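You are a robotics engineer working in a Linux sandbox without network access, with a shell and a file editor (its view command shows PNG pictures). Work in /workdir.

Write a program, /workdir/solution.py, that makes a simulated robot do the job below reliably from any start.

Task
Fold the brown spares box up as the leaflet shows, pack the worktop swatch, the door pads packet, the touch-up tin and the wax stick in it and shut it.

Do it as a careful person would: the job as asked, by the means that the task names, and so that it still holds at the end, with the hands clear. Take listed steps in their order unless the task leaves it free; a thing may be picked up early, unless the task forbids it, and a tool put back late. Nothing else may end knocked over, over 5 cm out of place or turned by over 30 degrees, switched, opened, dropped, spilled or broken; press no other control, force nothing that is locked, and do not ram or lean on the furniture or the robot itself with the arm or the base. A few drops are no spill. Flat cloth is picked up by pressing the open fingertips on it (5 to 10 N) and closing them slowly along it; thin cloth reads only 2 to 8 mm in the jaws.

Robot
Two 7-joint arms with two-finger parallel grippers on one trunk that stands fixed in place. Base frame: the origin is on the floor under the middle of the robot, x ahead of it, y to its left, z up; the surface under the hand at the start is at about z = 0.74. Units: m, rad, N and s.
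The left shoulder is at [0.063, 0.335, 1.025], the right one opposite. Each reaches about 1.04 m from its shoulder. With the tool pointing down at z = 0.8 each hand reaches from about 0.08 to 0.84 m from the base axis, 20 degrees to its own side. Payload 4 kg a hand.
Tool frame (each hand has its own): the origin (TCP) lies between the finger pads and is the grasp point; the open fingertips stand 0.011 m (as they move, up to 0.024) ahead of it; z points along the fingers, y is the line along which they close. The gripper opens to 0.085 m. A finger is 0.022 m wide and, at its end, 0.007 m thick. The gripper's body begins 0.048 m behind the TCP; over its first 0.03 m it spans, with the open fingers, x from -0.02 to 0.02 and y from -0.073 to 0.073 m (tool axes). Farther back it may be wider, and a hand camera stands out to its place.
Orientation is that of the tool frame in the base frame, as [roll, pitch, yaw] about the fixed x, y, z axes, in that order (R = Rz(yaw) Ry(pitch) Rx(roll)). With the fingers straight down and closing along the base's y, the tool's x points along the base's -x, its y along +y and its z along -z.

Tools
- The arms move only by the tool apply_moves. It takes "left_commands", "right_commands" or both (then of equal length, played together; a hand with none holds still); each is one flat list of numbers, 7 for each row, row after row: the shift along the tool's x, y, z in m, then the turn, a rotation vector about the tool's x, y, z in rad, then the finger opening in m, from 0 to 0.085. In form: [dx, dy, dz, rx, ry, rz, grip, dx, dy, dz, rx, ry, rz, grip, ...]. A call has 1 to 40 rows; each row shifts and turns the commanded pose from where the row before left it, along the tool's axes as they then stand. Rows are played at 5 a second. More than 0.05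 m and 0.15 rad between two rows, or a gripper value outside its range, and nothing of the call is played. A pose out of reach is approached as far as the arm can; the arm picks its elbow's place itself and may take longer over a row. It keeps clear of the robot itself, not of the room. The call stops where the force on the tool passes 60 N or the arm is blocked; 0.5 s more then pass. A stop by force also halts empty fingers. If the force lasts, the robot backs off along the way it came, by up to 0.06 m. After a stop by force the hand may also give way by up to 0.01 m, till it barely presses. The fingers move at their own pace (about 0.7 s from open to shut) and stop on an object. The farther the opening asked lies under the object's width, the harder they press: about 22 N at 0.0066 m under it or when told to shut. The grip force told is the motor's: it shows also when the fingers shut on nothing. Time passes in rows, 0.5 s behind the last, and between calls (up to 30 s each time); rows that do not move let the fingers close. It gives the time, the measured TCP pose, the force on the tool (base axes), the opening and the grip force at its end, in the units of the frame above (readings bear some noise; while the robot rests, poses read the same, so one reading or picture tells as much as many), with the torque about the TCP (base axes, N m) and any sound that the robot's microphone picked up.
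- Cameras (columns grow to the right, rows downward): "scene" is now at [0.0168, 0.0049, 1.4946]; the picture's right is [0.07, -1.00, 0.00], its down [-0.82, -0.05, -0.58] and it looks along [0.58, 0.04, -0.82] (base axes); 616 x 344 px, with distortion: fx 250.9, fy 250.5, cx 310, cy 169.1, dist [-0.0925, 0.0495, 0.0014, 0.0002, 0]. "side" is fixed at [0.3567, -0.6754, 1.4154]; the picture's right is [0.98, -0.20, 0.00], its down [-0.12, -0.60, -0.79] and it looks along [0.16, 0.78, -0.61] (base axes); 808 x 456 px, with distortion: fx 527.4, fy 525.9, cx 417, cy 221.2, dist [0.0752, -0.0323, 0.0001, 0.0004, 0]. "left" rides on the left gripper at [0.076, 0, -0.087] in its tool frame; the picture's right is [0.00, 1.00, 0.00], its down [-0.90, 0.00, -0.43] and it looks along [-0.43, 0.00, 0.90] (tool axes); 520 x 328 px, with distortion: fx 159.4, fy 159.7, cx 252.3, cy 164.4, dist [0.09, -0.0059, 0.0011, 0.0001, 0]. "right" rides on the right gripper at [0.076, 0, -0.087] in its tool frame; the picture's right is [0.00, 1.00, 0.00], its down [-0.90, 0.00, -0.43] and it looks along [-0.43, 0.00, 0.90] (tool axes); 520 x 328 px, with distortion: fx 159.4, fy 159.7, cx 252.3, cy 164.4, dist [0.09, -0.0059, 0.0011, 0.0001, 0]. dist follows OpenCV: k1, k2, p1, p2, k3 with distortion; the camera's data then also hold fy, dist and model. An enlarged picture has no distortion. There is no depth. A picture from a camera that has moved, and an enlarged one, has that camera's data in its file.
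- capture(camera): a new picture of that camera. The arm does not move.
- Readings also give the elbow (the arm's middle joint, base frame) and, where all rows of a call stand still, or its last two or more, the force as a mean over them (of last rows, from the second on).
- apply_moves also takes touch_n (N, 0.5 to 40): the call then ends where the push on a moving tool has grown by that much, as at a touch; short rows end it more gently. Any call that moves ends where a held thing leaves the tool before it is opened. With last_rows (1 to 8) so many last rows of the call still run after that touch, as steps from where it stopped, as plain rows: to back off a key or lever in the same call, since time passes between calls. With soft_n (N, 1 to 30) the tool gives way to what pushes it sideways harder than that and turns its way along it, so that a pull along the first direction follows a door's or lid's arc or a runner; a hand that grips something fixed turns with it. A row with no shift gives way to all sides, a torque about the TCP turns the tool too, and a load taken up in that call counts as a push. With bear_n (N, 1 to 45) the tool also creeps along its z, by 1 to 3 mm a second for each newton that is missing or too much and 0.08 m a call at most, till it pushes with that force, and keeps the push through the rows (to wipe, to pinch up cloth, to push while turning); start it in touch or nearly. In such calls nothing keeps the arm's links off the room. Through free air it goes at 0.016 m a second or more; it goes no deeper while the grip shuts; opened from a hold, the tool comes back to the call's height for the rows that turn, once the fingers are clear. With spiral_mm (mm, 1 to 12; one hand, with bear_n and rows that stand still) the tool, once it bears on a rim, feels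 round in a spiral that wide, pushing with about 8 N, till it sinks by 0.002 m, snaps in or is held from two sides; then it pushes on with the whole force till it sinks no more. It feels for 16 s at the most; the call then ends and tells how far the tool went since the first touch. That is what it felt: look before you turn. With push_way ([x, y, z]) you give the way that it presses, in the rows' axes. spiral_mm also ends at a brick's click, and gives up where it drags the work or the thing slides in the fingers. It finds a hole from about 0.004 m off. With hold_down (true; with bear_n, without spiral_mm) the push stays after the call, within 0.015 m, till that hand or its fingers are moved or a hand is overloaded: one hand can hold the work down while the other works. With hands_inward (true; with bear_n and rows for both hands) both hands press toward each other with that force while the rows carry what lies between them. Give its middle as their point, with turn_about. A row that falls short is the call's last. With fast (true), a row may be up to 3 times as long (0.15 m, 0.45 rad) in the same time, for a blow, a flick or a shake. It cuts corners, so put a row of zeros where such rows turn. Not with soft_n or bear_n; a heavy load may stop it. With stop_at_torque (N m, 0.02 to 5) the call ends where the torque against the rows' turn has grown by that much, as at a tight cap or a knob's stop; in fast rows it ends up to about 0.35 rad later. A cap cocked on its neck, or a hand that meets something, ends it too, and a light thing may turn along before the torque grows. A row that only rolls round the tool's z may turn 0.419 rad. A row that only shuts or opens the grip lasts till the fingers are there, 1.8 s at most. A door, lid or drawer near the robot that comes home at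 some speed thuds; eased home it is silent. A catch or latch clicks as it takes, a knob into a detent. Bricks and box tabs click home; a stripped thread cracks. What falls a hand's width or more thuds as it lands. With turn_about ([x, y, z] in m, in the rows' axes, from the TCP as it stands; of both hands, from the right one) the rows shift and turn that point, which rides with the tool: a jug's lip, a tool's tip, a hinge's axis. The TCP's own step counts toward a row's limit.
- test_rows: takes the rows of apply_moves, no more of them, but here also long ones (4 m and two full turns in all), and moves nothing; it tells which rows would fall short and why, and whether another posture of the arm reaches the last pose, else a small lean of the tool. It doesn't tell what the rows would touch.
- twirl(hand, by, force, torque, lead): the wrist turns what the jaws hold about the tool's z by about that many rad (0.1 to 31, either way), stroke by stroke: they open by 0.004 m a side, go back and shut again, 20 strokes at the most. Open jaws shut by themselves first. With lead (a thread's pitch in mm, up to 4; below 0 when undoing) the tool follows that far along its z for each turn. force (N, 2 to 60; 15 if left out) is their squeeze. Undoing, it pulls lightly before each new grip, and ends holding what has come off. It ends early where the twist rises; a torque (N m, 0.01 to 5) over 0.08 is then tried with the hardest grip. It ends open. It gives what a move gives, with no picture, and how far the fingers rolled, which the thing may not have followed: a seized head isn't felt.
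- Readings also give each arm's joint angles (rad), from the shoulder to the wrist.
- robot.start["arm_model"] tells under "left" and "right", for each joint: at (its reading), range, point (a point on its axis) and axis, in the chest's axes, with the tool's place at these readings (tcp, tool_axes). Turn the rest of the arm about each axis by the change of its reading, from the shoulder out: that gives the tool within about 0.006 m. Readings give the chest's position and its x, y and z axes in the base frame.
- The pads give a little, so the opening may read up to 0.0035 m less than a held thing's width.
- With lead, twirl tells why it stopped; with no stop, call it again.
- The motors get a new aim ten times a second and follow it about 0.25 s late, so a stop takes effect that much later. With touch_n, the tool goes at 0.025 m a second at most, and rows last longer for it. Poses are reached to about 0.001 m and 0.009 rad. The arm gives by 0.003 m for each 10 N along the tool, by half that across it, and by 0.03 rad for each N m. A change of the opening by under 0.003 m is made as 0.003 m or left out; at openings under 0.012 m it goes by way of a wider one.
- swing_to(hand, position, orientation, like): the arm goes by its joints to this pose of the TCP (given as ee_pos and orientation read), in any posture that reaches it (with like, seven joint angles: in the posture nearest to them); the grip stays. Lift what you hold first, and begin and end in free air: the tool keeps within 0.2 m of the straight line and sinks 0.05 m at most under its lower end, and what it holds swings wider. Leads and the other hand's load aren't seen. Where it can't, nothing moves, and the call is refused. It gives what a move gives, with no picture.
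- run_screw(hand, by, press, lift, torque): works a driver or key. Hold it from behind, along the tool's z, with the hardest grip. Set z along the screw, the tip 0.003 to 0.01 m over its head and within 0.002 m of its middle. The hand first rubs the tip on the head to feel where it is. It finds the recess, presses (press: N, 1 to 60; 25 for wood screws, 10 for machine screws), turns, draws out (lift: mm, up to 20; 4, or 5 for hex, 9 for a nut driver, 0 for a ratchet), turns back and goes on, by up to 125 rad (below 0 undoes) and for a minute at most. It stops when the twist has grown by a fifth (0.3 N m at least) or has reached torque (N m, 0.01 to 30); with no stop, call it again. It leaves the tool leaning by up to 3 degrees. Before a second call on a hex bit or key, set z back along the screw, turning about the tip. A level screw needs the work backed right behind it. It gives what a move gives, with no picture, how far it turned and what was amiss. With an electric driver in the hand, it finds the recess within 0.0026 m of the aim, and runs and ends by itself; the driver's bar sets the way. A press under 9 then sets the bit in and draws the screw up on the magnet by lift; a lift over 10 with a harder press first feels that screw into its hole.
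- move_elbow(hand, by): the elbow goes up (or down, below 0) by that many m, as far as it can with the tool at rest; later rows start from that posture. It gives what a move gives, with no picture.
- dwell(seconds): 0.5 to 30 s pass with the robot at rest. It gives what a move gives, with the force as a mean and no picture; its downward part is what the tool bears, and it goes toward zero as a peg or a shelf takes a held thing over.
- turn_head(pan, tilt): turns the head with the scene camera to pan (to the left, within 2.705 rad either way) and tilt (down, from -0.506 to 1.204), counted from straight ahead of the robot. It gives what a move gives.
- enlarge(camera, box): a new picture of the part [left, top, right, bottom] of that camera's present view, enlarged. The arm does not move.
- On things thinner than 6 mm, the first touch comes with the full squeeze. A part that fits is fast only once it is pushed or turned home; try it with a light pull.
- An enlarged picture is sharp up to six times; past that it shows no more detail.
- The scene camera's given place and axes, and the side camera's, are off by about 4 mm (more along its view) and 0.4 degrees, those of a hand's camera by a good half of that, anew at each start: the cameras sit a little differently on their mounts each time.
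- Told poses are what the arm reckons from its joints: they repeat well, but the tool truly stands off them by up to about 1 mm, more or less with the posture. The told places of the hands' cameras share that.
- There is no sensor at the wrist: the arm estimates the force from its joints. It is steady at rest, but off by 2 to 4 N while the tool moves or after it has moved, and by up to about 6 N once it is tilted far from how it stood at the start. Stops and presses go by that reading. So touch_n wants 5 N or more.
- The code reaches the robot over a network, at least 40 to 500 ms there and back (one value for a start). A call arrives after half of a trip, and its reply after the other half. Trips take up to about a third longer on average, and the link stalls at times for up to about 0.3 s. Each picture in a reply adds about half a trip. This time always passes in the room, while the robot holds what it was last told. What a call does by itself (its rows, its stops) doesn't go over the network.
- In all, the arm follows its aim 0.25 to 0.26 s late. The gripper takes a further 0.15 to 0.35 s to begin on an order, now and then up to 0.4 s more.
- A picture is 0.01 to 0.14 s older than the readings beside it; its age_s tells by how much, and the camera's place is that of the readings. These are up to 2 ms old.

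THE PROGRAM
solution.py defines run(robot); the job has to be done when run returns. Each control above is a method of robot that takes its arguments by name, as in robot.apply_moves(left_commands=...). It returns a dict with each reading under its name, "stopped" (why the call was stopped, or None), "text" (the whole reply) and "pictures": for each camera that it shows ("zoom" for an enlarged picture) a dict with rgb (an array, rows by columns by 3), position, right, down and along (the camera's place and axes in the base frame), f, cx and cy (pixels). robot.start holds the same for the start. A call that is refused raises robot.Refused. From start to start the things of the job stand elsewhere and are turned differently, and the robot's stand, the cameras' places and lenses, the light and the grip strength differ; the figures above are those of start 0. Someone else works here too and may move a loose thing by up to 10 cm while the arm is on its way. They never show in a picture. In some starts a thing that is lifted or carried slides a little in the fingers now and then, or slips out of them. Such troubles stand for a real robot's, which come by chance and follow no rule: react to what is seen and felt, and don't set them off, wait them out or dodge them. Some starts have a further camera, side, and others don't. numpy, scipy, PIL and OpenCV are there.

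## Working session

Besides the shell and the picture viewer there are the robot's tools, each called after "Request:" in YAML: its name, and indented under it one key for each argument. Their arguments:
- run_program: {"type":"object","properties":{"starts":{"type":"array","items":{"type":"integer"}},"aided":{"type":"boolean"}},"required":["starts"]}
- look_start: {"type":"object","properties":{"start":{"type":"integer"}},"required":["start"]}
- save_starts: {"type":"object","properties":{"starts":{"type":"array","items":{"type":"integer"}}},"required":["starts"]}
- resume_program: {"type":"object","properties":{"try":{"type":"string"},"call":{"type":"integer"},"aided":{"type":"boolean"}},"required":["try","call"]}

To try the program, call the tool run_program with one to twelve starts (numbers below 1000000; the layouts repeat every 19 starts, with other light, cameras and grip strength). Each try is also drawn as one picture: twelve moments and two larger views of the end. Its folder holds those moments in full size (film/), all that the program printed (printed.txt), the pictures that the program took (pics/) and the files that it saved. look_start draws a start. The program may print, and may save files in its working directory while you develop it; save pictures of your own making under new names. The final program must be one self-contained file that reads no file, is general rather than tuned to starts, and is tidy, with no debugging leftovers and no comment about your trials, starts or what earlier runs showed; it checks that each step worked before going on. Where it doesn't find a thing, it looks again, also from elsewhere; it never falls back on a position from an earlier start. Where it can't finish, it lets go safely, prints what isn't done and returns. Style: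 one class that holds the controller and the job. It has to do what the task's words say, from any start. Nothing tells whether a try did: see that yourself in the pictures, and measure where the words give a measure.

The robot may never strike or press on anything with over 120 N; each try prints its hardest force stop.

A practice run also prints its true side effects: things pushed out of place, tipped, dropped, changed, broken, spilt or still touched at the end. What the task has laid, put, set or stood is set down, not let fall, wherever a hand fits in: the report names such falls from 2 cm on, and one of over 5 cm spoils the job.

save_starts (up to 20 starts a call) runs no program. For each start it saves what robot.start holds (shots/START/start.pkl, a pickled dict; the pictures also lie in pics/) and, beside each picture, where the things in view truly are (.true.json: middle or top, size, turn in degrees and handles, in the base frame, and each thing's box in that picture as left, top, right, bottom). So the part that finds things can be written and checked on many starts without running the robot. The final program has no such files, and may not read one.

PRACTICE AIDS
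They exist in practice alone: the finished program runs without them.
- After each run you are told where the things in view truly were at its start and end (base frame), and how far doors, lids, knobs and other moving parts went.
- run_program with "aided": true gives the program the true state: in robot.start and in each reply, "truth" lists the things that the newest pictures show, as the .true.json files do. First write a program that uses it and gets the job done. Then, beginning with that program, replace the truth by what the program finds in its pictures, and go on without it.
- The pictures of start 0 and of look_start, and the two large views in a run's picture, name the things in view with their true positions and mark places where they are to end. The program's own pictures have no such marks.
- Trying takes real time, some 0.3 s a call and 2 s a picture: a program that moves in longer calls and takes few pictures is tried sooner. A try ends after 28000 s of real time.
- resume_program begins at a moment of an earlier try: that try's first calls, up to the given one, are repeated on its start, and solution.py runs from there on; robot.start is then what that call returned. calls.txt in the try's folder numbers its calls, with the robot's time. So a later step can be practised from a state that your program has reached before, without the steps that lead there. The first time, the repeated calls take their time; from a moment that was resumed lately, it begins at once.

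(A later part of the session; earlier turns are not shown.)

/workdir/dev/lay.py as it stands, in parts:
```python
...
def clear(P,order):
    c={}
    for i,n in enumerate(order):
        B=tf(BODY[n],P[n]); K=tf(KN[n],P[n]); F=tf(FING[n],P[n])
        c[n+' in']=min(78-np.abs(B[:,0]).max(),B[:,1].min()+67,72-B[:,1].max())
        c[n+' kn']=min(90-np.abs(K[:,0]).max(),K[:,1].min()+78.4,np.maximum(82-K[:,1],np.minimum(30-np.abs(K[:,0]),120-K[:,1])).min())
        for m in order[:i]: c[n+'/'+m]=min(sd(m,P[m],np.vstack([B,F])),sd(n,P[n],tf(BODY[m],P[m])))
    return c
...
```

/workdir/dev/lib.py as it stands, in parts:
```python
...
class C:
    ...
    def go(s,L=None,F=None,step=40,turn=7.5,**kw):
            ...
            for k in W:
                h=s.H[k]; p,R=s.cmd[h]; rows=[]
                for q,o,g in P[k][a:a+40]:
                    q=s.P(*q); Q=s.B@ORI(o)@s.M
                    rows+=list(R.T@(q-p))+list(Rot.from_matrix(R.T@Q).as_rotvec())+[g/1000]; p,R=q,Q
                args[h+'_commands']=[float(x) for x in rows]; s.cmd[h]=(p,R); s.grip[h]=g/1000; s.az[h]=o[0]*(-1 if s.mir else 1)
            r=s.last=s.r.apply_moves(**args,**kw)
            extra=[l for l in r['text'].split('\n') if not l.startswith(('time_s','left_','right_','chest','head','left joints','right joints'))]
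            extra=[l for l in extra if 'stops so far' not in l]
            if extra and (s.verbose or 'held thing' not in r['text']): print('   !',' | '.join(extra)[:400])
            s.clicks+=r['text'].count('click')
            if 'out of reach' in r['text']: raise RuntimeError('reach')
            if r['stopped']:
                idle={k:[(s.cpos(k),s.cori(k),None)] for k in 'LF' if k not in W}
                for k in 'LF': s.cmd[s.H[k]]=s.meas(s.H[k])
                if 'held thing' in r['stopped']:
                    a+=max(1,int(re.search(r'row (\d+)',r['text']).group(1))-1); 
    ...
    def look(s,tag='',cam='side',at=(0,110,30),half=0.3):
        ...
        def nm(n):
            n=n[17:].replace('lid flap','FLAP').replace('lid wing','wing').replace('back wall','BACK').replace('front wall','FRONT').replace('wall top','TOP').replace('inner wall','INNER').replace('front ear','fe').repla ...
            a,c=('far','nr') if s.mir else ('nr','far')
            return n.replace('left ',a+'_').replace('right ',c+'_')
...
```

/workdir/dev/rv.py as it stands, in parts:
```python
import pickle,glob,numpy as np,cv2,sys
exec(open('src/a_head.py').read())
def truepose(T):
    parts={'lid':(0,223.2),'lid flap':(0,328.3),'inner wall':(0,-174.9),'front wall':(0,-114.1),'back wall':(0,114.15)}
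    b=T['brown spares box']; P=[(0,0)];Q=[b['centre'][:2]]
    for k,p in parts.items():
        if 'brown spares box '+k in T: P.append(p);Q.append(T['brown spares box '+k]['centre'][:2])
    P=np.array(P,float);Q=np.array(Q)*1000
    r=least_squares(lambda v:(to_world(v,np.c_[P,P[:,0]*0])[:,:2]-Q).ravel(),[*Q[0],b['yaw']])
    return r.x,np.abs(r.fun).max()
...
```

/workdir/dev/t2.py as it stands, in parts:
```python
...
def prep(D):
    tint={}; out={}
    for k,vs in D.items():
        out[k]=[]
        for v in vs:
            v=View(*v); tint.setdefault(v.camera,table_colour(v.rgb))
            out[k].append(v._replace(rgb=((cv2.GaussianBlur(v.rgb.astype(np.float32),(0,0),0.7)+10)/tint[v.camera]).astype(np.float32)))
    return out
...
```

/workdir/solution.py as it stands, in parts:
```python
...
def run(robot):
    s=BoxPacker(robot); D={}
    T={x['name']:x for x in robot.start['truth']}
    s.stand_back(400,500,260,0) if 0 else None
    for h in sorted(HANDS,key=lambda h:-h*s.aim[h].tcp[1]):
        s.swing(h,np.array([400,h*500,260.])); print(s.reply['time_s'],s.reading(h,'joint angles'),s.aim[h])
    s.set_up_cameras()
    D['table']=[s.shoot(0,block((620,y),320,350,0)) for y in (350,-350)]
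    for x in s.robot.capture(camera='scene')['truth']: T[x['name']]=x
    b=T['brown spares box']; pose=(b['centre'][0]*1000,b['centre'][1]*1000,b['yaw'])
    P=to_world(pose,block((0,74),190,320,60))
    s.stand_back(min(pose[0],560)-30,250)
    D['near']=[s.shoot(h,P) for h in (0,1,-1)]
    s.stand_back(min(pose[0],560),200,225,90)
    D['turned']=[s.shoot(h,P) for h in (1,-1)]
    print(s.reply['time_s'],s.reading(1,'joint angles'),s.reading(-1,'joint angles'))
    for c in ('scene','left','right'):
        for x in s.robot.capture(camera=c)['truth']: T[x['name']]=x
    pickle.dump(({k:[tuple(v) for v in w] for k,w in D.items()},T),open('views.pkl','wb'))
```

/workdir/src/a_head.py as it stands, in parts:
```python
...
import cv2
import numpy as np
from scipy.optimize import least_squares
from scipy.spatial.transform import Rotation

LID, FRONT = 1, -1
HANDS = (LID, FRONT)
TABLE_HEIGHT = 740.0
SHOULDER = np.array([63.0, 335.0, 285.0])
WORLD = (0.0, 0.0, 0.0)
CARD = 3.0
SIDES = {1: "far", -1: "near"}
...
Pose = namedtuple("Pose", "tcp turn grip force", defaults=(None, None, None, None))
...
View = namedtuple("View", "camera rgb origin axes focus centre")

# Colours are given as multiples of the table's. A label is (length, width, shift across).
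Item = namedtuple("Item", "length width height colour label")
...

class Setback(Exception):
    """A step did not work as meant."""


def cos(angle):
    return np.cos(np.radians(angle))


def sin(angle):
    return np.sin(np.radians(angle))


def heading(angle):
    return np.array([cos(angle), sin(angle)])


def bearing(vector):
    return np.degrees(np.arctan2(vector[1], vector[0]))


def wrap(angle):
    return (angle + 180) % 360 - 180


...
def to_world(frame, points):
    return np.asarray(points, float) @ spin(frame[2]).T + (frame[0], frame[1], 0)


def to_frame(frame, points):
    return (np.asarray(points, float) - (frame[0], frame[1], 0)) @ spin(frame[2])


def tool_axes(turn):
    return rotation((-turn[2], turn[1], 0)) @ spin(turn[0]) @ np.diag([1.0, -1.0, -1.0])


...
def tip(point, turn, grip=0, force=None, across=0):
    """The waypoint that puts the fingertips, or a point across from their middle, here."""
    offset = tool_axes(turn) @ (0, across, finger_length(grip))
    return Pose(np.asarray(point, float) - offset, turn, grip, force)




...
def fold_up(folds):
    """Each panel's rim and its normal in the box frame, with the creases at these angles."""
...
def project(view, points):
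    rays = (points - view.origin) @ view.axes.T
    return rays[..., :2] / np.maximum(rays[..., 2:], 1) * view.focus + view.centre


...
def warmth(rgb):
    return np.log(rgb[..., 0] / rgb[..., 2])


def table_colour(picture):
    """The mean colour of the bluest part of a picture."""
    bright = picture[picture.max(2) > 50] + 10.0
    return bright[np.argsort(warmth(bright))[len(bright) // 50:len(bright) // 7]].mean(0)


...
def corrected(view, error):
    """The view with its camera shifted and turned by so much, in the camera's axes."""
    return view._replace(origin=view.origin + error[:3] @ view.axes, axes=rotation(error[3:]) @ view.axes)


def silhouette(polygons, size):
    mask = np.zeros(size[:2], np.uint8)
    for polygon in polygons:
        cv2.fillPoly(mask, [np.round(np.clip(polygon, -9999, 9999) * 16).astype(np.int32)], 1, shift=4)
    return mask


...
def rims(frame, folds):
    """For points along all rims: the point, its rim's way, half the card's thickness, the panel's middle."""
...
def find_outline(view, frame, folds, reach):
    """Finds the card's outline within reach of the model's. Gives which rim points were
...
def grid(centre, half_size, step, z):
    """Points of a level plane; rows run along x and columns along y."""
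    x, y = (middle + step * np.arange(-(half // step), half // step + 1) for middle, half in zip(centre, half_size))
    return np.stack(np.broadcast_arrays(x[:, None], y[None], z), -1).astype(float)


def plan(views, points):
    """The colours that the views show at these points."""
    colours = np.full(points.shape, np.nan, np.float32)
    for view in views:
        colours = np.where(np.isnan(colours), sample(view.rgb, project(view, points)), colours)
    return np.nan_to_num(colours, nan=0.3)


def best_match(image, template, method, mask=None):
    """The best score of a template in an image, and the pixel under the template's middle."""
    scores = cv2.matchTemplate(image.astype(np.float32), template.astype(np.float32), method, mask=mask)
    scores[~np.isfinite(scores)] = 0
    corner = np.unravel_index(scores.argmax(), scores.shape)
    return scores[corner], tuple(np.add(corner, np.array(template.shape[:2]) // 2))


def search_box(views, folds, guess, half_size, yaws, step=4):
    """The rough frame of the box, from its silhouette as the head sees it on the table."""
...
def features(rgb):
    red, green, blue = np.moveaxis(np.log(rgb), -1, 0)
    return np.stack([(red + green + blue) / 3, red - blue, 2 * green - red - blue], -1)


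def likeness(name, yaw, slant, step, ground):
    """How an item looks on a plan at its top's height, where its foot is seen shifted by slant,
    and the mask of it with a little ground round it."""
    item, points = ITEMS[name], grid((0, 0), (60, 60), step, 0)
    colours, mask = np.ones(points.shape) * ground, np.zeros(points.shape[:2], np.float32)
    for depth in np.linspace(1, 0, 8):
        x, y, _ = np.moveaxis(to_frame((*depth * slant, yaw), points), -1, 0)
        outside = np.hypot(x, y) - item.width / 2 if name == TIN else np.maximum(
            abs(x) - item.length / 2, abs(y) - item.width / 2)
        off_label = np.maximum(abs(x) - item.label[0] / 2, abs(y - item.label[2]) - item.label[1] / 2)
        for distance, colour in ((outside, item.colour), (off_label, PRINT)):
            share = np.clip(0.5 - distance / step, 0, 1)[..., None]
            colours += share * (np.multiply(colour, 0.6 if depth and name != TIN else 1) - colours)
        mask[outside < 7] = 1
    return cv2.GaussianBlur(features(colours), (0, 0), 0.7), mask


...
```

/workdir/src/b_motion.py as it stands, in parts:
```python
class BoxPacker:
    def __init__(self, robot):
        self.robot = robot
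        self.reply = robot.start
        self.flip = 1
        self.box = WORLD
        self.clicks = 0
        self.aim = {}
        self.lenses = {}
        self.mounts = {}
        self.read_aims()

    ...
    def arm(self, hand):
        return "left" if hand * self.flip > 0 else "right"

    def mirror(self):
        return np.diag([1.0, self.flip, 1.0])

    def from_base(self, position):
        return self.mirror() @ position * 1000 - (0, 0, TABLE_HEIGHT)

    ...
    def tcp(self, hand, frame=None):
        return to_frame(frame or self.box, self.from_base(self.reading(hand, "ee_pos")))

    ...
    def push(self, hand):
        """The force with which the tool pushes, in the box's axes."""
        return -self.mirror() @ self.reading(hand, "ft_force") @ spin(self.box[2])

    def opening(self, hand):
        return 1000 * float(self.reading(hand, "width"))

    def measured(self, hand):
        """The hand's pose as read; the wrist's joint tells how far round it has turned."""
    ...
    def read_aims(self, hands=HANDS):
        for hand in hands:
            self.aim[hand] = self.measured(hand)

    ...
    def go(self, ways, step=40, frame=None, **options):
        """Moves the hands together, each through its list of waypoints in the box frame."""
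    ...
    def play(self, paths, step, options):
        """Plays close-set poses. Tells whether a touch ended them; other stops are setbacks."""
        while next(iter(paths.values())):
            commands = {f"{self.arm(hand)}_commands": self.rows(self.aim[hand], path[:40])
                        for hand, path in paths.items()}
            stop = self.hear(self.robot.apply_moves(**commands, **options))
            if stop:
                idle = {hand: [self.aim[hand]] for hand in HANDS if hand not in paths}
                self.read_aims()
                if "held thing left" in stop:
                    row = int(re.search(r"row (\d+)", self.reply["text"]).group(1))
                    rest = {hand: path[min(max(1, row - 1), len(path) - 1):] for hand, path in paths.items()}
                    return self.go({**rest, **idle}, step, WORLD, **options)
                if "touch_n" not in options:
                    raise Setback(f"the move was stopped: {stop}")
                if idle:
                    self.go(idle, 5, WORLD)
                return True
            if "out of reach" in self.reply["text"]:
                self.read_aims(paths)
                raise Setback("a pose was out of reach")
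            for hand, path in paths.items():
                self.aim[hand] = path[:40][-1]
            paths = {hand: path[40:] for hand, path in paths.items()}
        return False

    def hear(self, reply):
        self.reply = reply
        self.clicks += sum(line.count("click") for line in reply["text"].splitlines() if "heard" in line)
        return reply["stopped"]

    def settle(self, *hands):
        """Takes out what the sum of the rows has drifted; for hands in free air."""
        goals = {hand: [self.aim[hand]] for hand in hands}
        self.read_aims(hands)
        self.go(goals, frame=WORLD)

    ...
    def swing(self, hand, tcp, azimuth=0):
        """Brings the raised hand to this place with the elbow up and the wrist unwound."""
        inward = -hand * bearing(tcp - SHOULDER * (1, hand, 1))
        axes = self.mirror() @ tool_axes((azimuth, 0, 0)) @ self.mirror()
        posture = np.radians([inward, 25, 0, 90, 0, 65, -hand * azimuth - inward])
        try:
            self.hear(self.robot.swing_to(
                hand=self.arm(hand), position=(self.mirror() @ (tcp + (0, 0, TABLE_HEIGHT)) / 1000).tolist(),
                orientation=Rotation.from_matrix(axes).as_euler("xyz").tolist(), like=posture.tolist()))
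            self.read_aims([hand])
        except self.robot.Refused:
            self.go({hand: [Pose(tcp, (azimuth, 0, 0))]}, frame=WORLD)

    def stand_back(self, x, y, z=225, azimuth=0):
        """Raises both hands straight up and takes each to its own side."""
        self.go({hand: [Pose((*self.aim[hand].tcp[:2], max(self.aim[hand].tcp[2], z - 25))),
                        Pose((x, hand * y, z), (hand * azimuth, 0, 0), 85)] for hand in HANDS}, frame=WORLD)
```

```bash
cd /workdir; cat > dev/lay2.py <<'E'
import sys; sys.path.insert(0,'dev')
from lay import *
from scipy.optimize import minimize
import time
rng=np.random.default_rng(1); res=[]; t0=time.time()
def cl(P,order):
    c=clear(P,order); return {k:(v+3 if k.endswith(' in') else v) for k,v in c.items()}
while time.time()-t0<200:
    order=[str(n) for n in rng.permutation(list(I))]; az=rng.choice([0,90],4)
    mk=lambda x:{n:np.array([x[2*i],x[2*i+1],az[i]+(x[9] if n=='tin' else 0)]) for i,n in enumerate(order)}
    x0=np.r_[np.array([(-35,-35),(35,-35),(35,35),(-35,35)])[rng.permutation(4)].ravel()+rng.normal(0,15,8),-10,rng.normal(0,20)]
    r=minimize(lambda x:-x[8],x0,method='SLSQP',constraints={'type':'ineq','fun':lambda x:np.array(list(cl(mk(x),order).values()))-x[8]},options={'maxiter':40})
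    c=cl(mk(r.x),order); res.append((min(c.values()),{n:p.round(0).tolist() for n,p in mk(r.x).items()},{k:round(v) for k,v in c.items() if v<9}))
res.sort(key=lambda r:-r[0])
for r in res[:6]: print('%.1f'%r[0],r[1],r[2])
E
python dev/lay2.py
```

```text
5.7 {'packet': [28.0, 35.0, 90.0], 'tin': [-34.0, 38.0, 154.0], 'swatch': [-28.0, -29.0, 90.0], 'wax': [38.0, -29.0, 0.0]} {'packet in': 8, 'packet kn': 6, 'swatch in': 6, 'swatch kn': 6, 'swatch/tin': 7, 'wax in': 6, 'wax kn': 6, 'wax/packet': 6, 'wax/swatch': 6}
5.7 {'swatch': [-28.0, -29.0, 90.0], 'wax': [38.0, -21.0, 0.0], 'packet': [25.0, 28.0, 90.0], 'tin': [-35.0, 44.0, 138.0]} {'swatch in': 6, 'swatch kn': 6, 'wax in': 6, 'wax/swatch': 6, 'packet kn': 9, 'packet/swatch': 7, 'packet/wax': 7, 'tin in': 6, 'tin kn': 6, 'tin/swatch': 6, 'tin/packet': 6}
5.7 {'packet': [-28.0, -29.0, 90.0], 'tin': [-42.0, 44.0, -31.0], 'wax': [38.0, -23.0, 0.0], 'swatch': [27.0, 28.0, 90.0]} {'packet in': 8, 'packet kn': 6, 'tin in': 6, 'tin kn': 6, 'tin/packet': 6, 'wax in': 6, 'wax/packet': 6, 'swatch kn': 7, 'swatch/tin': 7, 'swatch/wax': 6}
4.6 {'swatch': [29.0, 35.0, 90.0], 'tin': [-23.0, 44.0, -11.0], 'packet': [-29.0, -33.0, 90.0], 'wax': [38.0, -30.0, 0.0]} {'swatch in': 5, 'swatch kn': 5, 'tin in': 7, 'tin kn': 5, 'tin/swatch': 5, 'packet in': 5, 'packet kn': 5, 'wax in': 6, 'wax kn': 5, 'wax/swatch': 5, 'wax/packet': 7}
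4.6 {'tin': [-39.0, 29.0, 154.0], 'packet': [-29.0, -33.0, 90.0], 'swatch': [29.0, 35.0, 90.0], 'wax': [36.0, -30.0, 0.0]} {'tin kn': 5, 'packet in': 5, 'packet kn': 5, 'packet/tin': 5, 'swatch in': 5, 'swatch kn': 5, 'swatch/tin': 5, 'wax in': 8, 'wax kn': 5, 'wax/packet': 5, 'wax/swatch': 5}
4.6 {'wax': [13.0, -28.0, 90.0], 'packet': [-11.0, 48.0, 0.0], 'tin': [51.0, 17.0, 17.0], 'swatch': [-37.0, -17.0, 0.0]} {'wax in': 5, 'packet in': 5, 'packet kn': 5, 'packet/wax': 7, 'tin in': 5, 'tin kn': 5, 'tin/wax': 5, 'tin/packet': 6, 'swatch kn': 5, 'swatch/wax': 5, 'swatch/packet': 5}
```

```bash
cd /workdir
python - <<'E'
s=open('src/a_head.py').read()
a=s.index('# Colours are given'); b=s.index('class Setback')
s=s[:a]+'''# Colours are multiples of the table's. A label is (length, width, shift across). A berth is
# the item's frame in the box; packed in this order, each leaves room for the next one's fingers.
Item = namedtuple("Item", "length width height colour label berth")
TABLE, BROWN, PRINT = (1.0, 1.0, 1.0), (1.85, 1.38, 0.95), (1.85, 1.55, 1.3)
TIN = "touch-up tin"
ITEMS = {"door pads packet": Item(65, 45, 20, (0.8, 1.1, 0.65), (58, 28, 4.5), (28, 35, 90)),
         TIN: Item(50, 50, 26, (0.66, 0.7, 0.8), (35, 17, 0), (-34, 38, -26)),
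         "worktop swatch": Item(70, 45, 20, (2.1, 1.75, 1.45), (0, 0, 0), (-28, -29, 90)),
         "wax stick": Item(75, 20, 18, (1.75, 1.05, 0.65), (44, 20, 0), (38, -29, 0))}


'''+s[b:]
a=s.index('def likeness(')
s=s[:a]+'''def gap_to(name, frame, points):
    """How far these points lie outside the item's outline."""
    item, (x, y, _) = ITEMS[name], np.moveaxis(to_frame(frame, points), -1, 0)
    if name == TIN:
        return np.hypot(x, y) - item.width / 2
    return np.maximum(abs(x) - item.length / 2, abs(y) - item.width / 2)


def likeness(name, yaw, slant, step, ground):
    """How an item looks on a plan at its top's height, where its foot is seen shifted by slant,
    and the mask of it with a little ground round it. The tin's side, half labelled, is left out."""
    item, points = ITEMS[name], grid((0, 0), (60, 60), step, 0)
    colours, mask = np.ones(points.shape) * ground, np.zeros(points.shape[:2], np.float32)
    for depth in np.linspace(1, 0, 8):
        frame = (*depth * slant, yaw)
        outside, (x, y, _) = gap_to(name, frame, points), np.moveaxis(to_frame(frame, points), -1, 0)
        off_label = np.maximum(abs(x) - item.label[0] / 2, abs(y - item.label[2]) - item.label[1] / 2)
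        for distance, colour in ((outside, item.colour), (off_label, PRINT)):
            share = np.clip(0.5 - distance / step, 0, 1)[..., None]
            colours += share * (np.multiply(colour, 0.6 if depth else 1) - colours)
        mask[outside < 7] = 1
    if name == TIN:
        mask[(outside > -1) & (points[..., :2] @ slant > 0)] = 0
    return cv2.GaussianBlur(features(colours), (0, 0), 0.7), mask


def match_item(name, views, centre, half_size, yaws, step, foot, ground, others):
    """The likeness, from 0 to 1, and the frame of the item's best match round this centre."""
    top, eye = foot + ITEMS[name].height, views[0].origin
    points = grid(centre, np.add(half_size, 60), step, top)
    colours = plan(views, points)
    for other, frame in others.items():
        colours[gap_to(other, frame, points) < 3] = ground
    seen, slant = features(colours), (eye[:2] - centre[:2]) * (top - foot) / (eye[2] - foot)
    best = (-np.inf, None)
    for yaw in yaws:
        template, mask = likeness(name, yaw, slant, step, ground)
        score, pixel = best_match(seen, template, cv2.TM_CCOEFF_NORMED, mask)
        if score > best[0]:
            best = score, np.array([*points[pixel][:2], yaw])
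    return best


def find_item(name, views, centre, half_size, others, foot=0, ground=TABLE):
    """The item's frame, or None where nothing round this centre is like it."""
    yaws = range(0, 360 if ITEMS[name].label[2] else 180, 15)
    _, frame = match_item(name, views, np.asarray(centre), half_size, yaws, 3, foot, ground, others)
    score, frame = match_item(name, views, frame, (8, 8), frame[2] + np.arange(-10, 11, 2), 0.8, foot, ground, others)
    return frame if score > 0.68 else None


def block(frame, half_size, height=0):
    """The corners of an upright block."""
    return to_world(frame, [(x * half_size[0], y * half_size[1], z)
                            for x in (-1, 1) for y in (-1, 1) for z in (0, height)])
'''
open('src/a_head.py','w').write(s)
E
cat > dev/t4.py <<'E'
import sys,time; sys.path.insert(0,'dev')
from t2 import *
import t2, rv
m0=rv.match_item; log=[]
def mi(*a):
    r=m0(*a); log.append(r[0]); return r
rv.match_item=mi
for f in sorted(glob.glob('runs/04[78]*/views.pkl')):
    D,T=pickle.load(open(f,'rb')); pose,e=truepose(T); D=prep(D); t=time.time(); found={}; o=f[9:18]
    for n in ('worktop swatch','door pads packet','wax stick',TIN):
        tr=np.r_[np.array(T[n]['centre'][:2])*1000,T[n]['yaw']]; log.clear()
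        q=find_item(n,D['table'],(640,0.),(300,660),found)
        if q is not None: found[n]=q
        w=find_item(n,D['table'],(640,0.),(300,660),{**found,n:tr})
        o+=' |%s %s %s'%(n[:4],np.array(log)[[0,1,3]],None if q is None else (q-tr)[:2].round())
        if n==TIN:
          for v in D['near'][1:]+D['turned']:
            h=find_item(n,[v],tr,(100,100),{})
            if h is not None: o+=' hand %.2f %s'%(log[-1],(h-tr)[:2].round())
    print(o,'%.0fs'%(time.time()-t))
E
python dev/t4.py
```

```text
start9/vi |work [0.92 0.95 0.62] [-9.  4.] |door [0.84 0.77 0.68] [-10.  10.] |wax  [0.85 0.88 0.61] [-8.  5.] |touc [0.9  0.95 0.48] [-9.  5.] 11s
start1900 |work [0.93 0.95 0.58] [1. 5.] |door [0.84 0.89 0.47] [2. 6.] |wax  [0.83 0.88 0.46] [0. 6.] |touc [0.94 0.95 0.41] [2. 5.] hand 0.92 [ 2. -1.] 10s
start1907 |work [0.91 0.92 0.61] [-13.   3.] |door [0.84 0.9  0.7 ] [-8.  4.] |wax  [0.87 0.88 0.66] [-12.   4.] |touc [0.92 0.96 0.53] [-10.   2.] hand 0.81 [ 6. -3.] hand 0.89 [3. 4.] 11s
start1911 |work [0.88 0.92 0.67] [0. 7.] |door [0.82 0.89 0.54] [4. 8.] |wax  [0.78 0.86 0.36] [2. 8.] |touc [0.93 0.93 0.48] [ 2. 10.] 11s
start1913 |work [0.91 0.94 0.59] [-9. -4.] |door [0.8  0.88 0.61] [2. 2.] |wax  [0.89 0.88 0.61] [-8.  1.] |touc [0.93 0.96 0.49] [-6. -3.] hand 0.85 [1. 1.] 11s
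start1917 |work [0.88 0.94 0.62] [ 3. -1.] |door [0.82 0.75 0.6 ] [-2.  2.] |wax  [0.81 0.88 0.42] [ 3. -0.] |touc [0.91 0.93 0.63] [ 4. -0.] 11s
start1918 |work [0.85 0.92 0.56] [3. 2.] |door [0.81 0.9  0.5 ] [ 6. -2.] |wax  [0.75 0.88 0.43] [4. 3.] |touc [0.91 0.94 0.59] [3. 3.] 10s
```

```bash
cd /workdir; python - <<'E'
s=open('src/a_head.py').read()
a=s.index('    yaws = range(0, 360 if'); b=s.index('def block(')
s=s[:a]+'''    ends = np.array([[0], [180]] if ITEMS[name].label[2] else [[0]])
    yaws = (ends + np.arange(0, 180, 15)).ravel()
    _, frame = match_item(name, views, np.asarray(centre), half_size, yaws, 3, foot, ground, others)
    yaws = (ends + frame[2] + np.arange(-10, 11, 2)).ravel()
    score, frame = match_item(name, views, frame, (10, 10), yaws, 0.8, foot, ground, others)
    return frame if score > 0.73 else None


'''+s[b:]
s=s.replace('''LID, FRONT = 1, -1
''','''LID, FRONT, HEAD = 1, -1, 0
''')
s=s.replace('''import numpy as np
from scipy''','''import numpy as np
from scipy.ndimage import distance_transform_edt
from scipy''')
open('src/a_head.py','w').write(s)

s=open('src/b_motion.py').read()
s=s.replace('''        self.mounts = {}
''','''        self.errors = {}
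        self.station = WORLD
        self.folds = {}
        self.items = {}
        self.packed = {}
        self.load = None
''')
s=s.replace('''                if "held thing left" in stop:
''','''                if "held thing left" in stop and not self.load:
''')
s=s.replace('''                if "touch_n" not in options:
''','''                if "touch_n" not in options or "held thing left" in stop:
''')
a=s.index('    def stand_back(')
s=s[:a]+'''    def rise(self, hands, z):
        """Takes the push off these hands and lifts them straight up."""
        self.go({hand: [self.measured(hand)] for hand in hands}, 8, WORLD)
        self.go({hand: [Pose((*self.aim[hand].tcp[:2], max(self.aim[hand].tcp[2], z)))] for hand in hands}, 25, WORLD)

    def stand_back(self, x, y, azimuth=0):
        """Takes each hand up and out to its own side, open."""
        self.rise(HANDS, 150)
        self.go({hand: [Pose((x, y[0] + hand * y[1], 235), (hand * azimuth, 0, 0), 85)] for hand in HANDS}, frame=WORLD)
'''
open('src/b_motion.py','w').write(s)
E
cat > src/c_cam.py <<'E'

    # ---------------------------------------------------------------- cameras

    def camera_pose(self, picture):
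        axes = np.array([picture["right"], picture["down"], picture["along"]]) @ self.mirror()
        return self.from_base(picture["position"]), axes

    def set_up_cameras(self):
        """Turns the head to the table; notes each camera's lens, its tint and where it rides."""
        self.hear(self.robot.turn_head(pan=0.0, tilt=0.94))
        for name in ("scene", "left", "right"):
            picture = self.robot.capture(camera=name)["pictures"][name]
            self.lenses[name] = {**picture, "table": table_colour(picture["rgb"])}
            self.errors[name] = np.zeros(6)
        for hand in HANDS:
            origin, axes = self.camera_pose(self.lenses[self.arm(hand)])
            tool = self.axes(hand) @ self.mirror()
            self.lenses[self.arm(hand)]["ride"] = ((origin - self.tcp(hand, WORLD)) @ tool, axes @ tool)

    def shoot(self, hand, points):
        """An enlarged view of these points from a hand's camera, or from the head's."""
        name = "scene" if hand == HEAD else self.arm(hand)
        lens = self.lenses[name]
        origin, axes = self.camera_pose(lens)
        if hand != HEAD:
            tool = self.axes(hand) @ self.mirror()
            origin, axes = self.tcp(hand, WORLD) + tool @ lens["ride"][0], lens["ride"][1] @ tool.T
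        pixels = project(View(name, None, origin, axes, lens["f"], (lens["cx"], lens["cy"])), points)
        size = np.array(lens["rgb"].shape[1::-1])
        low, high = np.clip(pixels.min(0), 0, size - 40), np.clip(pixels.max(0), 40, size)
        picture = self.robot.enlarge(camera=name, box=[int(edge) for edge in (*low, *high)])["pictures"]["zoom"]
        rgb = (cv2.GaussianBlur(picture["rgb"].astype(np.float32), (0, 0), 0.7) + 10) / lens["table"]
        view = View(name, rgb.astype(np.float32), *self.camera_pose(picture), picture["f"], (picture["cx"], picture["cy"]))
        return corrected(view, self.errors[name])

    def survey(self):
        """The head's views of the whole table, with the hands out of the way."""
        self.stand_back(400, (0, 500))
        return [self.shoot(HEAD, block((620, y, 0), (320, 350))) for y in (350, -350)]

    def table_edge(self):
        """Where the table begins, as the hands see it from their places for the survey."""
        edges = []
        for hand in HANDS:
            points = grid((420, hand * 400), (160, 80), 2, 0)
            colours = plan([self.shoot(hand, points[::20, ::20].reshape(-1, 3))], points)
            table = (warmth(colours) < 0.15) & (colours.mean(2) > 0.55)
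            runs = cv2.erode(table.astype(np.uint8), np.ones((15, 1)), anchor=(0, 0), borderValue=0)
            edges += list(points[runs.argmax(0), 0, 0][runs.any(0)])
        if not edges:
            raise Setback("the table's edge was not found")
        return np.median(edges)

    def box_views(self, azimuth=0):
        """Views of the box from the head and from both hands, which wait over its ends."""
        middle = to_world(self.box, (0, 60, 0))
        self.stand_back(min(middle[0], 560) - 30 * cos(azimuth), (middle[1], 250 - 50 * sin(azimuth)), azimuth)
        points = block((*middle[:2], self.box[2]), (200, 330), 70)
        return [self.shoot(camera, points) for camera in (HEAD, *HANDS)]

    def fit_box(self, views, frame, creases=(), cameras=()):
        """Fits the box's frame, the angles of these creases and the errors of these cameras to
        the outline in the views. Gives them and the length of outline that agrees, in points."""
        def unpack(values):
            errors = dict(zip(cameras, values[3 + len(creases):].reshape(-1, 6)))
            seen = [corrected(view, errors[view.camera]) if view.camera in errors else view for view in views]
            return values[:3], {**self.folds, **dict(zip(creases, values[3:]))}, errors, seen

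        def misses(values):
            frame, folds, _, seen = unpack(values)
            marks = rims(frame, folds)
            return np.concatenate([*map(outline_misses, seen, [marks] * len(seen), outlines), (values - guess) / spread])

        guess = values = np.array([*frame, *(self.folds.get(name, 0) for name in creases), *[0] * 6 * len(cameras)], float)
        spread = np.array([30, 30, 10, *[5] * len(creases), *[2, 2, 3, 0.2, 0.2, 0.2] * len(cameras)])
        for reach in (12, 5, 2.5):
            frame, folds, _, seen = unpack(values)
            outlines = [find_outline(view, frame, folds, reach) for view in seen]
            fit = least_squares(misses, values, loss="soft_l1", f_scale=reach / 5, x_scale="jac", max_nfev=15)
            values = fit.x
        return *unpack(values)[:3], np.sum(abs(fit.fun[:-len(values)]) < 1.2)

    def locate_box(self, *creases):
        """Finds the box anew, and the angles of these creases; it may have been moved."""
        for azimuth in (0, 90):
            views = self.box_views(azimuth)
            self.folds.update(self.rough_folds(views, creases))
            frame, folds, _, agreeing = self.fit_box(views, self.box, creases)
            rough = search_box(views[:1], self.folds, self.box, (130, 130), self.box[2] + np.arange(-32, 33, 4))
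            if np.linalg.norm(rough - frame) > 8:
                frame, folds, _, agreeing = max((frame, folds, _, agreeing), self.fit_box(views, rough, creases),
                                                key=lambda fit: fit[3])
            if agreeing > 100:
                self.box, self.folds = frame, folds
                return
        raise Setback("the box was not found")

    def calibrate(self):
        """Learns how the cameras truly sit from views of the flat blank with the hands turned two ways."""
        self.errors = {name: np.zeros(6) for name in self.errors}
        views = self.box_views(90)[1:] + self.box_views(0)
        self.box, _, self.errors, _ = self.fit_box(views, self.box, cameras=list(self.errors))

    def find_items(self, views):
        """Finds the items that are not packed yet; the hands search for those that the head misses."""
        self.items = {}
        for name in ITEMS.keys() - self.packed.keys():
            frame = find_item(name, views, (640, 0), (300, 660), {**self.items, **self.packed})
            self.items[name] = self.search_by_hand(name) if frame is None else frame

    def search_by_hand(self, name):
        for x, y in ((450, 420), (640, 420), (640, 150), (450, 150)):
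            self.stand_back(x, (0, y))
            for hand in HANDS:
                view = self.shoot(hand, block((x, hand * y, 0), (220, 220)))
                frame = find_item(name, [view], (x, hand * y), (170, 170), {**self.items, **self.packed})
                if frame is not None:
                    return frame
        raise Setback(f"the {name} was not found")
E
cat > src/d_items.py <<'E'

    # ---------------------------------------------------------------- items

    def hand_for(self, name):
        return LID if self.items[name][1] > self.station[1] + 30 else FRONT

    def choose_grasp(self, name):
        """The hand's turn and the width to take the item by: upright and across its width if it can."""
        item, place = ITEMS[name], self.items[name]
        shoulder = SHOULDER * (1, self.hand_for(name), 1)
        outward, grasps = bearing(place[:2] - shoulder[:2]), []
        for across in range(0, 360, 30 if name == TIN else 90):
            azimuth, width = outward + wrap(place[2] + across - outward), item.length if across % 180 else item.width
            fingers = block((*place[:2], azimuth), (11, width / 2 + 25))
            crowding = sum(max(0, 4 - gap_to(other, frame, fingers).min())
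                           for other, frame in self.items.items() if other != name)
            for lean in (0, 10, 20, 30, 38):
                turn = (azimuth, *-lean * heading(azimuth))
                wrist = (*place[:2], 90) - WRIST_TO_TCP * tool_axes(turn)[:, 2]
                if abs(azimuth - outward) <= 95 and np.linalg.norm(wrist - shoulder) < WRIST_REACH:
                    cost = lean + 25 * (width > item.width) + 4 * crowding + abs(azimuth - outward) / 20
                    grasps.append((cost, turn, width))
        if not grasps:
            raise Setback(f"the {name} is out of reach")
        return min(grasps)[1:]

    def pick(self, name):
        """Takes the item, after a look from just above it, and lifts it clear of the others."""
        hand, others = self.hand_for(name), {**self.packed, **self.items}
        del others[name]
        for attempt in range(4):
            place, (turn, width) = self.items[name], self.choose_grasp(name)
            grasp = tip((*place[:2], 4 + 11 * sin(np.hypot(*turn[1:]))), turn, width)._replace(grip=min(85, width + 26))
            hover = grasp._replace(tcp=grasp.tcp + (0, 0, 65))
            if attempt and np.linalg.norm(hover.tcp - self.aim[hand].tcp) < 12:
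                break
            if not attempt:
                self.go({hand: [hover._replace(tcp=self.within_reach(hand, hover.tcp + (0, 0, 130)))]}, frame=WORLD)
            self.go({hand: [hover]}, frame=WORLD)
            self.settle(hand)
            found = find_item(name, [self.shoot(hand, block(place, (140, 140)))], place[:2], (110, 110), others)
            if found is None:
                raise Setback(f"the {name} is not where it was")
            self.items[name] = np.array([*found[:2], place[2] if name == TIN else found[2]])
        self.go({hand: [hover, grasp._replace(tcp=grasp.tcp + (0, 0, 35))]}, 20, WORLD)
        if self.go({hand: [grasp]}, 10, WORLD, touch_n=10):
            raise Setback(f"the fingers met something beside the {name}")
        self.go({hand: [Pose(grip=width - 10)]})
        if abs(self.opening(hand) - width + 1.5) > 5:
            raise Setback(f"the grasp missed the {name}")
        self.load = name
        self.carry(hand, [Pose(grasp.tcp + (0, 0, CARRY))], WORLD)
        return hand, grasp.tcp[2], width

    def within_reach(self, hand, tcp):
        out = (tcp - SHOULDER * (1, hand, 1)) * (1, 1, 0)
        return tcp - out * max(0, 1 - 600 / np.linalg.norm(out))

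    def carry(self, hand, poses, frame=None):
        self.go({hand: poses}, 25, frame)
        if self.opening(hand) < self.aim[hand].grip + 3:
            raise Setback(f"the {self.load} slipped out")

    def set_down(self, hand, z, width):
        """Lowers the load to this height of the TCP, lets go of it and rises."""
        below = (*self.aim[hand].tcp[:2], z - 1)
        self.go({hand: [Pose(below)]}, 10, WORLD, touch_n=8)
        if self.tcp(hand)[2] > z + 10:
            raise Setback(f"the {self.load} met something on its way down")
        self.load = None
        self.go({hand: [Pose(grip=width + 6)] * 2})
        self.rise([hand], 110)

    def room(self, points, frames):
        """How far each point of a grid lies from the blank and the hands' room round it in these frames."""
        step, outlines = points[1, 0, 0] - points[0, 0, 0], [to_world(self.station, WORK_ROOM)]
        outlines += [to_world(frame, rim) for frame in frames for rim, _ in fold_up(self.folds).values()]
        mask = silhouette([(outline - points[0, 0])[:, 1::-1] / step for outline in outlines], points.shape)
        return distance_transform_edt(1 - mask) * step

    def park(self, name, views):
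        """Moves the item to the nearest free place on the table that is in easy reach."""
        hand, points = self.hand_for(name), grid((620, 0), (320, 660), 5, 0)
        colours = plan(views, points)
        table = (abs(warmth(colours)) < 0.2) & (abs(np.log(colours.mean(2))) < 0.5)
        table |= gap_to(name, self.items[name], points) < 25
        free = distance_transform_edt(np.pad(table, 1))[1:-1, 1:-1] * 5 > 45
        free &= self.room(points, np.linspace(self.box, self.station, 9)) > 60
        free &= (points[..., 0] > self.station[0] - OVER_EDGE + 55) & (abs(points[..., 1]) < 540)
        free &= np.linalg.norm(points - SHOULDER * (1, hand, 0), axis=2) < 650
        free &= hand * (points[..., 1] - self.station[1]) > 100
        for other, frame in self.items.items():
            free &= (gap_to(other, frame, points) > 70) | (other == name)
        if not free.any():
            raise Setback(f"there is no free place for the {name}")
        hand, z, width = self.pick(name)
        shift = min(points[free] - (*self.items[name][:2], 0), key=np.linalg.norm)
        self.carry(hand, [Pose(self.aim[hand].tcp + shift)], WORLD)
        self.set_down(hand, z, width)
        self.items[name] += shift

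    def in_the_way(self):
        """The items that lie where the blank will slide or the hands will work."""
        points = grid((620, 0), (320, 660), 5, 0)
        room = self.room(points, np.linspace(self.box, self.station, 9))
        return [name for name, frame in self.items.items() if room[gap_to(name, frame, points) < 3].min(initial=99) < 8]

    def clear_the_way(self):
        views = self.survey()
        self.find_items(views)
        for name in self.in_the_way():
            self.park(name, views)
            views = self.survey()

    def pack(self, name):
        """Carries the item low round the raised lid, over the wall, and sets it in its berth."""
        berth = ITEMS[name].berth
        hand, z, width = self.pick(name)
        x, y, _ = self.tcp(hand)
        lane = [(max(x, 165), y), (165, berth[1])] if y > 90 else [(x * 0.3, -150)] if y < -150 else [(x, y)]
        azimuth = hand * berth[2] if berth[2] == 90 else berth[2]
        self.carry(hand, [Pose((*point, z + CARRY), (0, 0, 0)) for point in lane])
        self.carry(hand, [Pose((*lane[-1], z + 68)), Pose((*berth[:2], z + 68), (azimuth, 0, 0))])
        self.settle(hand)
        goal = to_world(self.box, (*berth[:2], 0))
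        view = self.shoot(hand, block(goal, (60, 60), 90))
        held = find_item(name, [view], goal[:2], (20, 20), {}, 68, BROWN)
        if held is not None:
            self.carry(hand, [Pose(self.aim[hand].tcp + (*(goal - held)[:2], 0))], WORLD)
        self.set_down(hand, z + CARD, width)
        self.packed[name] = self.items.pop(name)

    # ---------------------------------------------------------------- the blank

    def slide_box(self):
        """Draws the blank to its station under two pressing hands."""
        spots, turn = {}, (0, 0, 0)
        for hand, y in ((FRONT, -30), (LID, 235)):
            short = self.station[0] - OVER_EDGE + 50 - to_world(self.box, (0, y, 0))[0]
            spots[hand] = np.array([np.clip(short, 0, 60), y, CARD])
        self.go({hand: [tip(spot + (0, 0, 100), turn), tip(spot + (0, 0, 8), turn)] for hand, spot in spots.items()})
        self.settle(*HANDS)
        ways = {}
        for hand, spot in spots.items():
            way = to_world(self.station, spot) - to_world(self.box, spot)
            drag = 3 * way / max(3, np.linalg.norm(way))
            ways[hand] = [tip(to_world(frame, spot), (frame[2], 0, 0), 0, (*drag[:2] * (index > 0), -12))
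                          for index, frame in enumerate(np.linspace(self.box, self.station, 5))]
        self.go(ways, 8, WORLD)
        self.box = self.station
E
python - <<'E'
s=open('/workdir/src/a_head.py').read()
s=s.replace('''WORLD = (0.0, 0.0, 0.0)
''','''WRIST_REACH, WRIST_TO_TCP = 705, 310
WORLD = (0.0, 0.0, 0.0)
OVER_EDGE = 115  # from the table's edge to the box's middle: the near side and wing stand over the edge
WORK_ROOM = [(-200, -255, 0), (200, -255, 0), (200, 395, 0), (-200, 395, 0)]
CARRY = 32
''')
open('/workdir/src/a_head.py','w').write(s)
E
cat > dev/mk.sh <<'E'
#!/bin/bash
cd /workdir; cat src/[a-z]_*.py > solution.py
if [ -n "$1" ]; then cat dev/h.py dev/$1.py >> solution.py; fi
python -m py_compile solution.py
E
chmod +x dev/mk.sh
cat > dev/h.py <<'E'


# ---- development harness
import pickle, time, traceback
np.set_printoptions(precision=1,suppress=True,linewidth=200)
SHORT={'lid flap':'flap','lid':'lid','back wall':'back','front wall':'front','wall top':'top','inner wall':'inner'}
class Spy:
    def __init__(s,robot): s.r=robot; s.T={}; s.fresh={}; s.start=robot.start; s.Refused=robot.Refused; s.n=0; s.note(robot.start)
    def note(s,r):
        for x in r.get('truth') or []: s.T[x['name']]=s.fresh[x['name']]=x
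    def __getattr__(s,k):
        f=getattr(s.r,k)
        def call(**a):
            r=f(**a); s.n+=1; s.note(r)
            if k in('apply_moves','swing_to'):
                ex=[l for l in r['text'].split('\n') if l and not l.startswith(('time_s','left','right','chest','head')) and 'stops so far' not in l]
                if ex and (s.loud or 'held thing' not in r['text']): print('   !%d'%s.n,' | '.join(ex)[:200])
            return r
        return call
    loud=0
class Dev(BoxPacker):
    def __init__(s,robot):
        BoxPacker.__init__(s,Spy(robot)); s.saved=[]
    def tframe(s,x,box=False):
        yaw=x['yaw']; 
        if box and s.flip<0: yaw-=180
        return np.array([x['centre'][0]*1000,x['centre'][1]*1000*s.flip,wrap(yaw*s.flip)])
    def tbox(s):
        x=s.robot.T.get('brown spares box'); return None if x is None else s.tframe(x,True)
    def tfolds(s,T=None):
        o={}
        for k,x in (s.robot.fresh if T is None else T).items():
            if 'now' in x:
                n=k[17:]; a,c=('far','near') if s.flip<0 else ('near','far')
                o[SHORT.get(n) or n.replace('left',a).replace('right',c).replace('lid wing','wing')]=x['now']
        return o
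    def say(s,*a): print('#%d t%.0f'%(s.robot.n,s.reply['time_s']),*a)
    def show(s,tag,*hands):
        s.say(tag,*['|%s %s e%s F%s w%.0f'%('LF'[h<0],s.tcp(h),s.tcp(h)-to_frame(s.box,s.aim[h].tcp),s.push(h),s.opening(h)) for h in hands or HANDS])
    def fstr(s,f): return ' '.join('%s=%.0f'%(''.join(w[0] for w in k.split()) if ' ' in k else k,v) for k,v in sorted(f.items()) if abs(v)>1)
    def peek(s,tag='',cam=0):
        s.robot.fresh={}; s.shoot(cam,block((*to_world(s.box,(0,60,0))[:2],s.box[2]),(200,330),70))
        s.say('  peek',tag,None if s.tbox() is None else s.tbox()-s.box,s.fstr(s.tfolds()))
    def box_views(s,azimuth=0):
        s.robot.fresh={}; v=BoxPacker.box_views(s,azimuth)
        s.saved.append(dict(views=[tuple(w._replace(rgb=w.rgb.astype(np.float16))) for w in v],box=s.box,folds=dict(s.folds),true=s.tfolds(s.robot.T),fresh=s.tfolds(),tbox=s.tbox(),n=s.robot.n)); return v
    def locate_box(s,*c):
        BoxPacker.locate_box(s,*c); t=s.tfolds()
        s.say('box',s.box,'err',None if s.tbox() is None else s.box-s.tbox(),'est',s.fstr({k:s.folds[k] for k in c}),'| true',s.fstr(t))
        s.keep()
    def keep(s):
        st={k:getattr(s,k) for k in ('flip','box','errors','station','folds','items','packed')}
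        st['lenses']={k:{**v,'rgb':np.zeros(v['rgb'].shape[:2]+(0,))} for k,v in s.lenses.items()}
        s.states=getattr(s,'states',{}); s.states[s.robot.n]=pickle.dumps(st)
    def restore(s,blob):
        for k,v in pickle.loads(blob).items(): setattr(s,k,v)
        s.aim={}; s.read_aims()
    def find_items(s,views):
        BoxPacker.find_items(s,views)
        s.say('items',*['%s %s%s'%(k[:4],v,(v-s.tframe(s.robot.T[k]))[:2] if k in s.robot.T else '') for k,v in s.items.items()])
    def dump(s):
        pickle.dump(s.saved,open('saved.pkl','wb')); pickle.dump(getattr(s,'states',{}),open('states.pkl','wb'))
E
cat > dev/x2.py <<'E'
Dev.rough_folds=lambda s,v,c:{k:s.tfolds(s.robot.T).get(k,0) for k in c}
def run(robot):
    s=Dev(robot)
    try:
        for h in sorted(HANDS,key=lambda h:-h*s.aim[h].tcp[1]): s.swing(h,np.array([400,h*500,235.]))
        s.set_up_cameras()
        s.box=search_box(s.survey(),{},np.array([560.,0]),(200,300),range(0,360,5),8)
        if cos(s.box[2])<0: s.flip=-1; s.box=np.array([s.box[0],-s.box[1],180-s.box[2]]); s.aim={}; s.read_aims()
        s.box[2]=wrap(s.box[2])
        s.station=np.array([s.table_edge()+OVER_EDGE,-60,0]); s.say('station',s.station,s.box,s.tbox())
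        s.clear_the_way()
        for i in range(3):
            s.locate_box()
            if (abs(s.box-s.station)<(8,12,2)).all(): break
            s.slide_box(); s.show('slid')
        s.calibrate(); s.say(s.errors); s.locate_box()
        s.find_items(s.survey())
    except Exception: traceback.print_exc(); print(traceback.format_exc())
    s.dump()
E
dev/mk.sh x2
```

```text
(no output)
```

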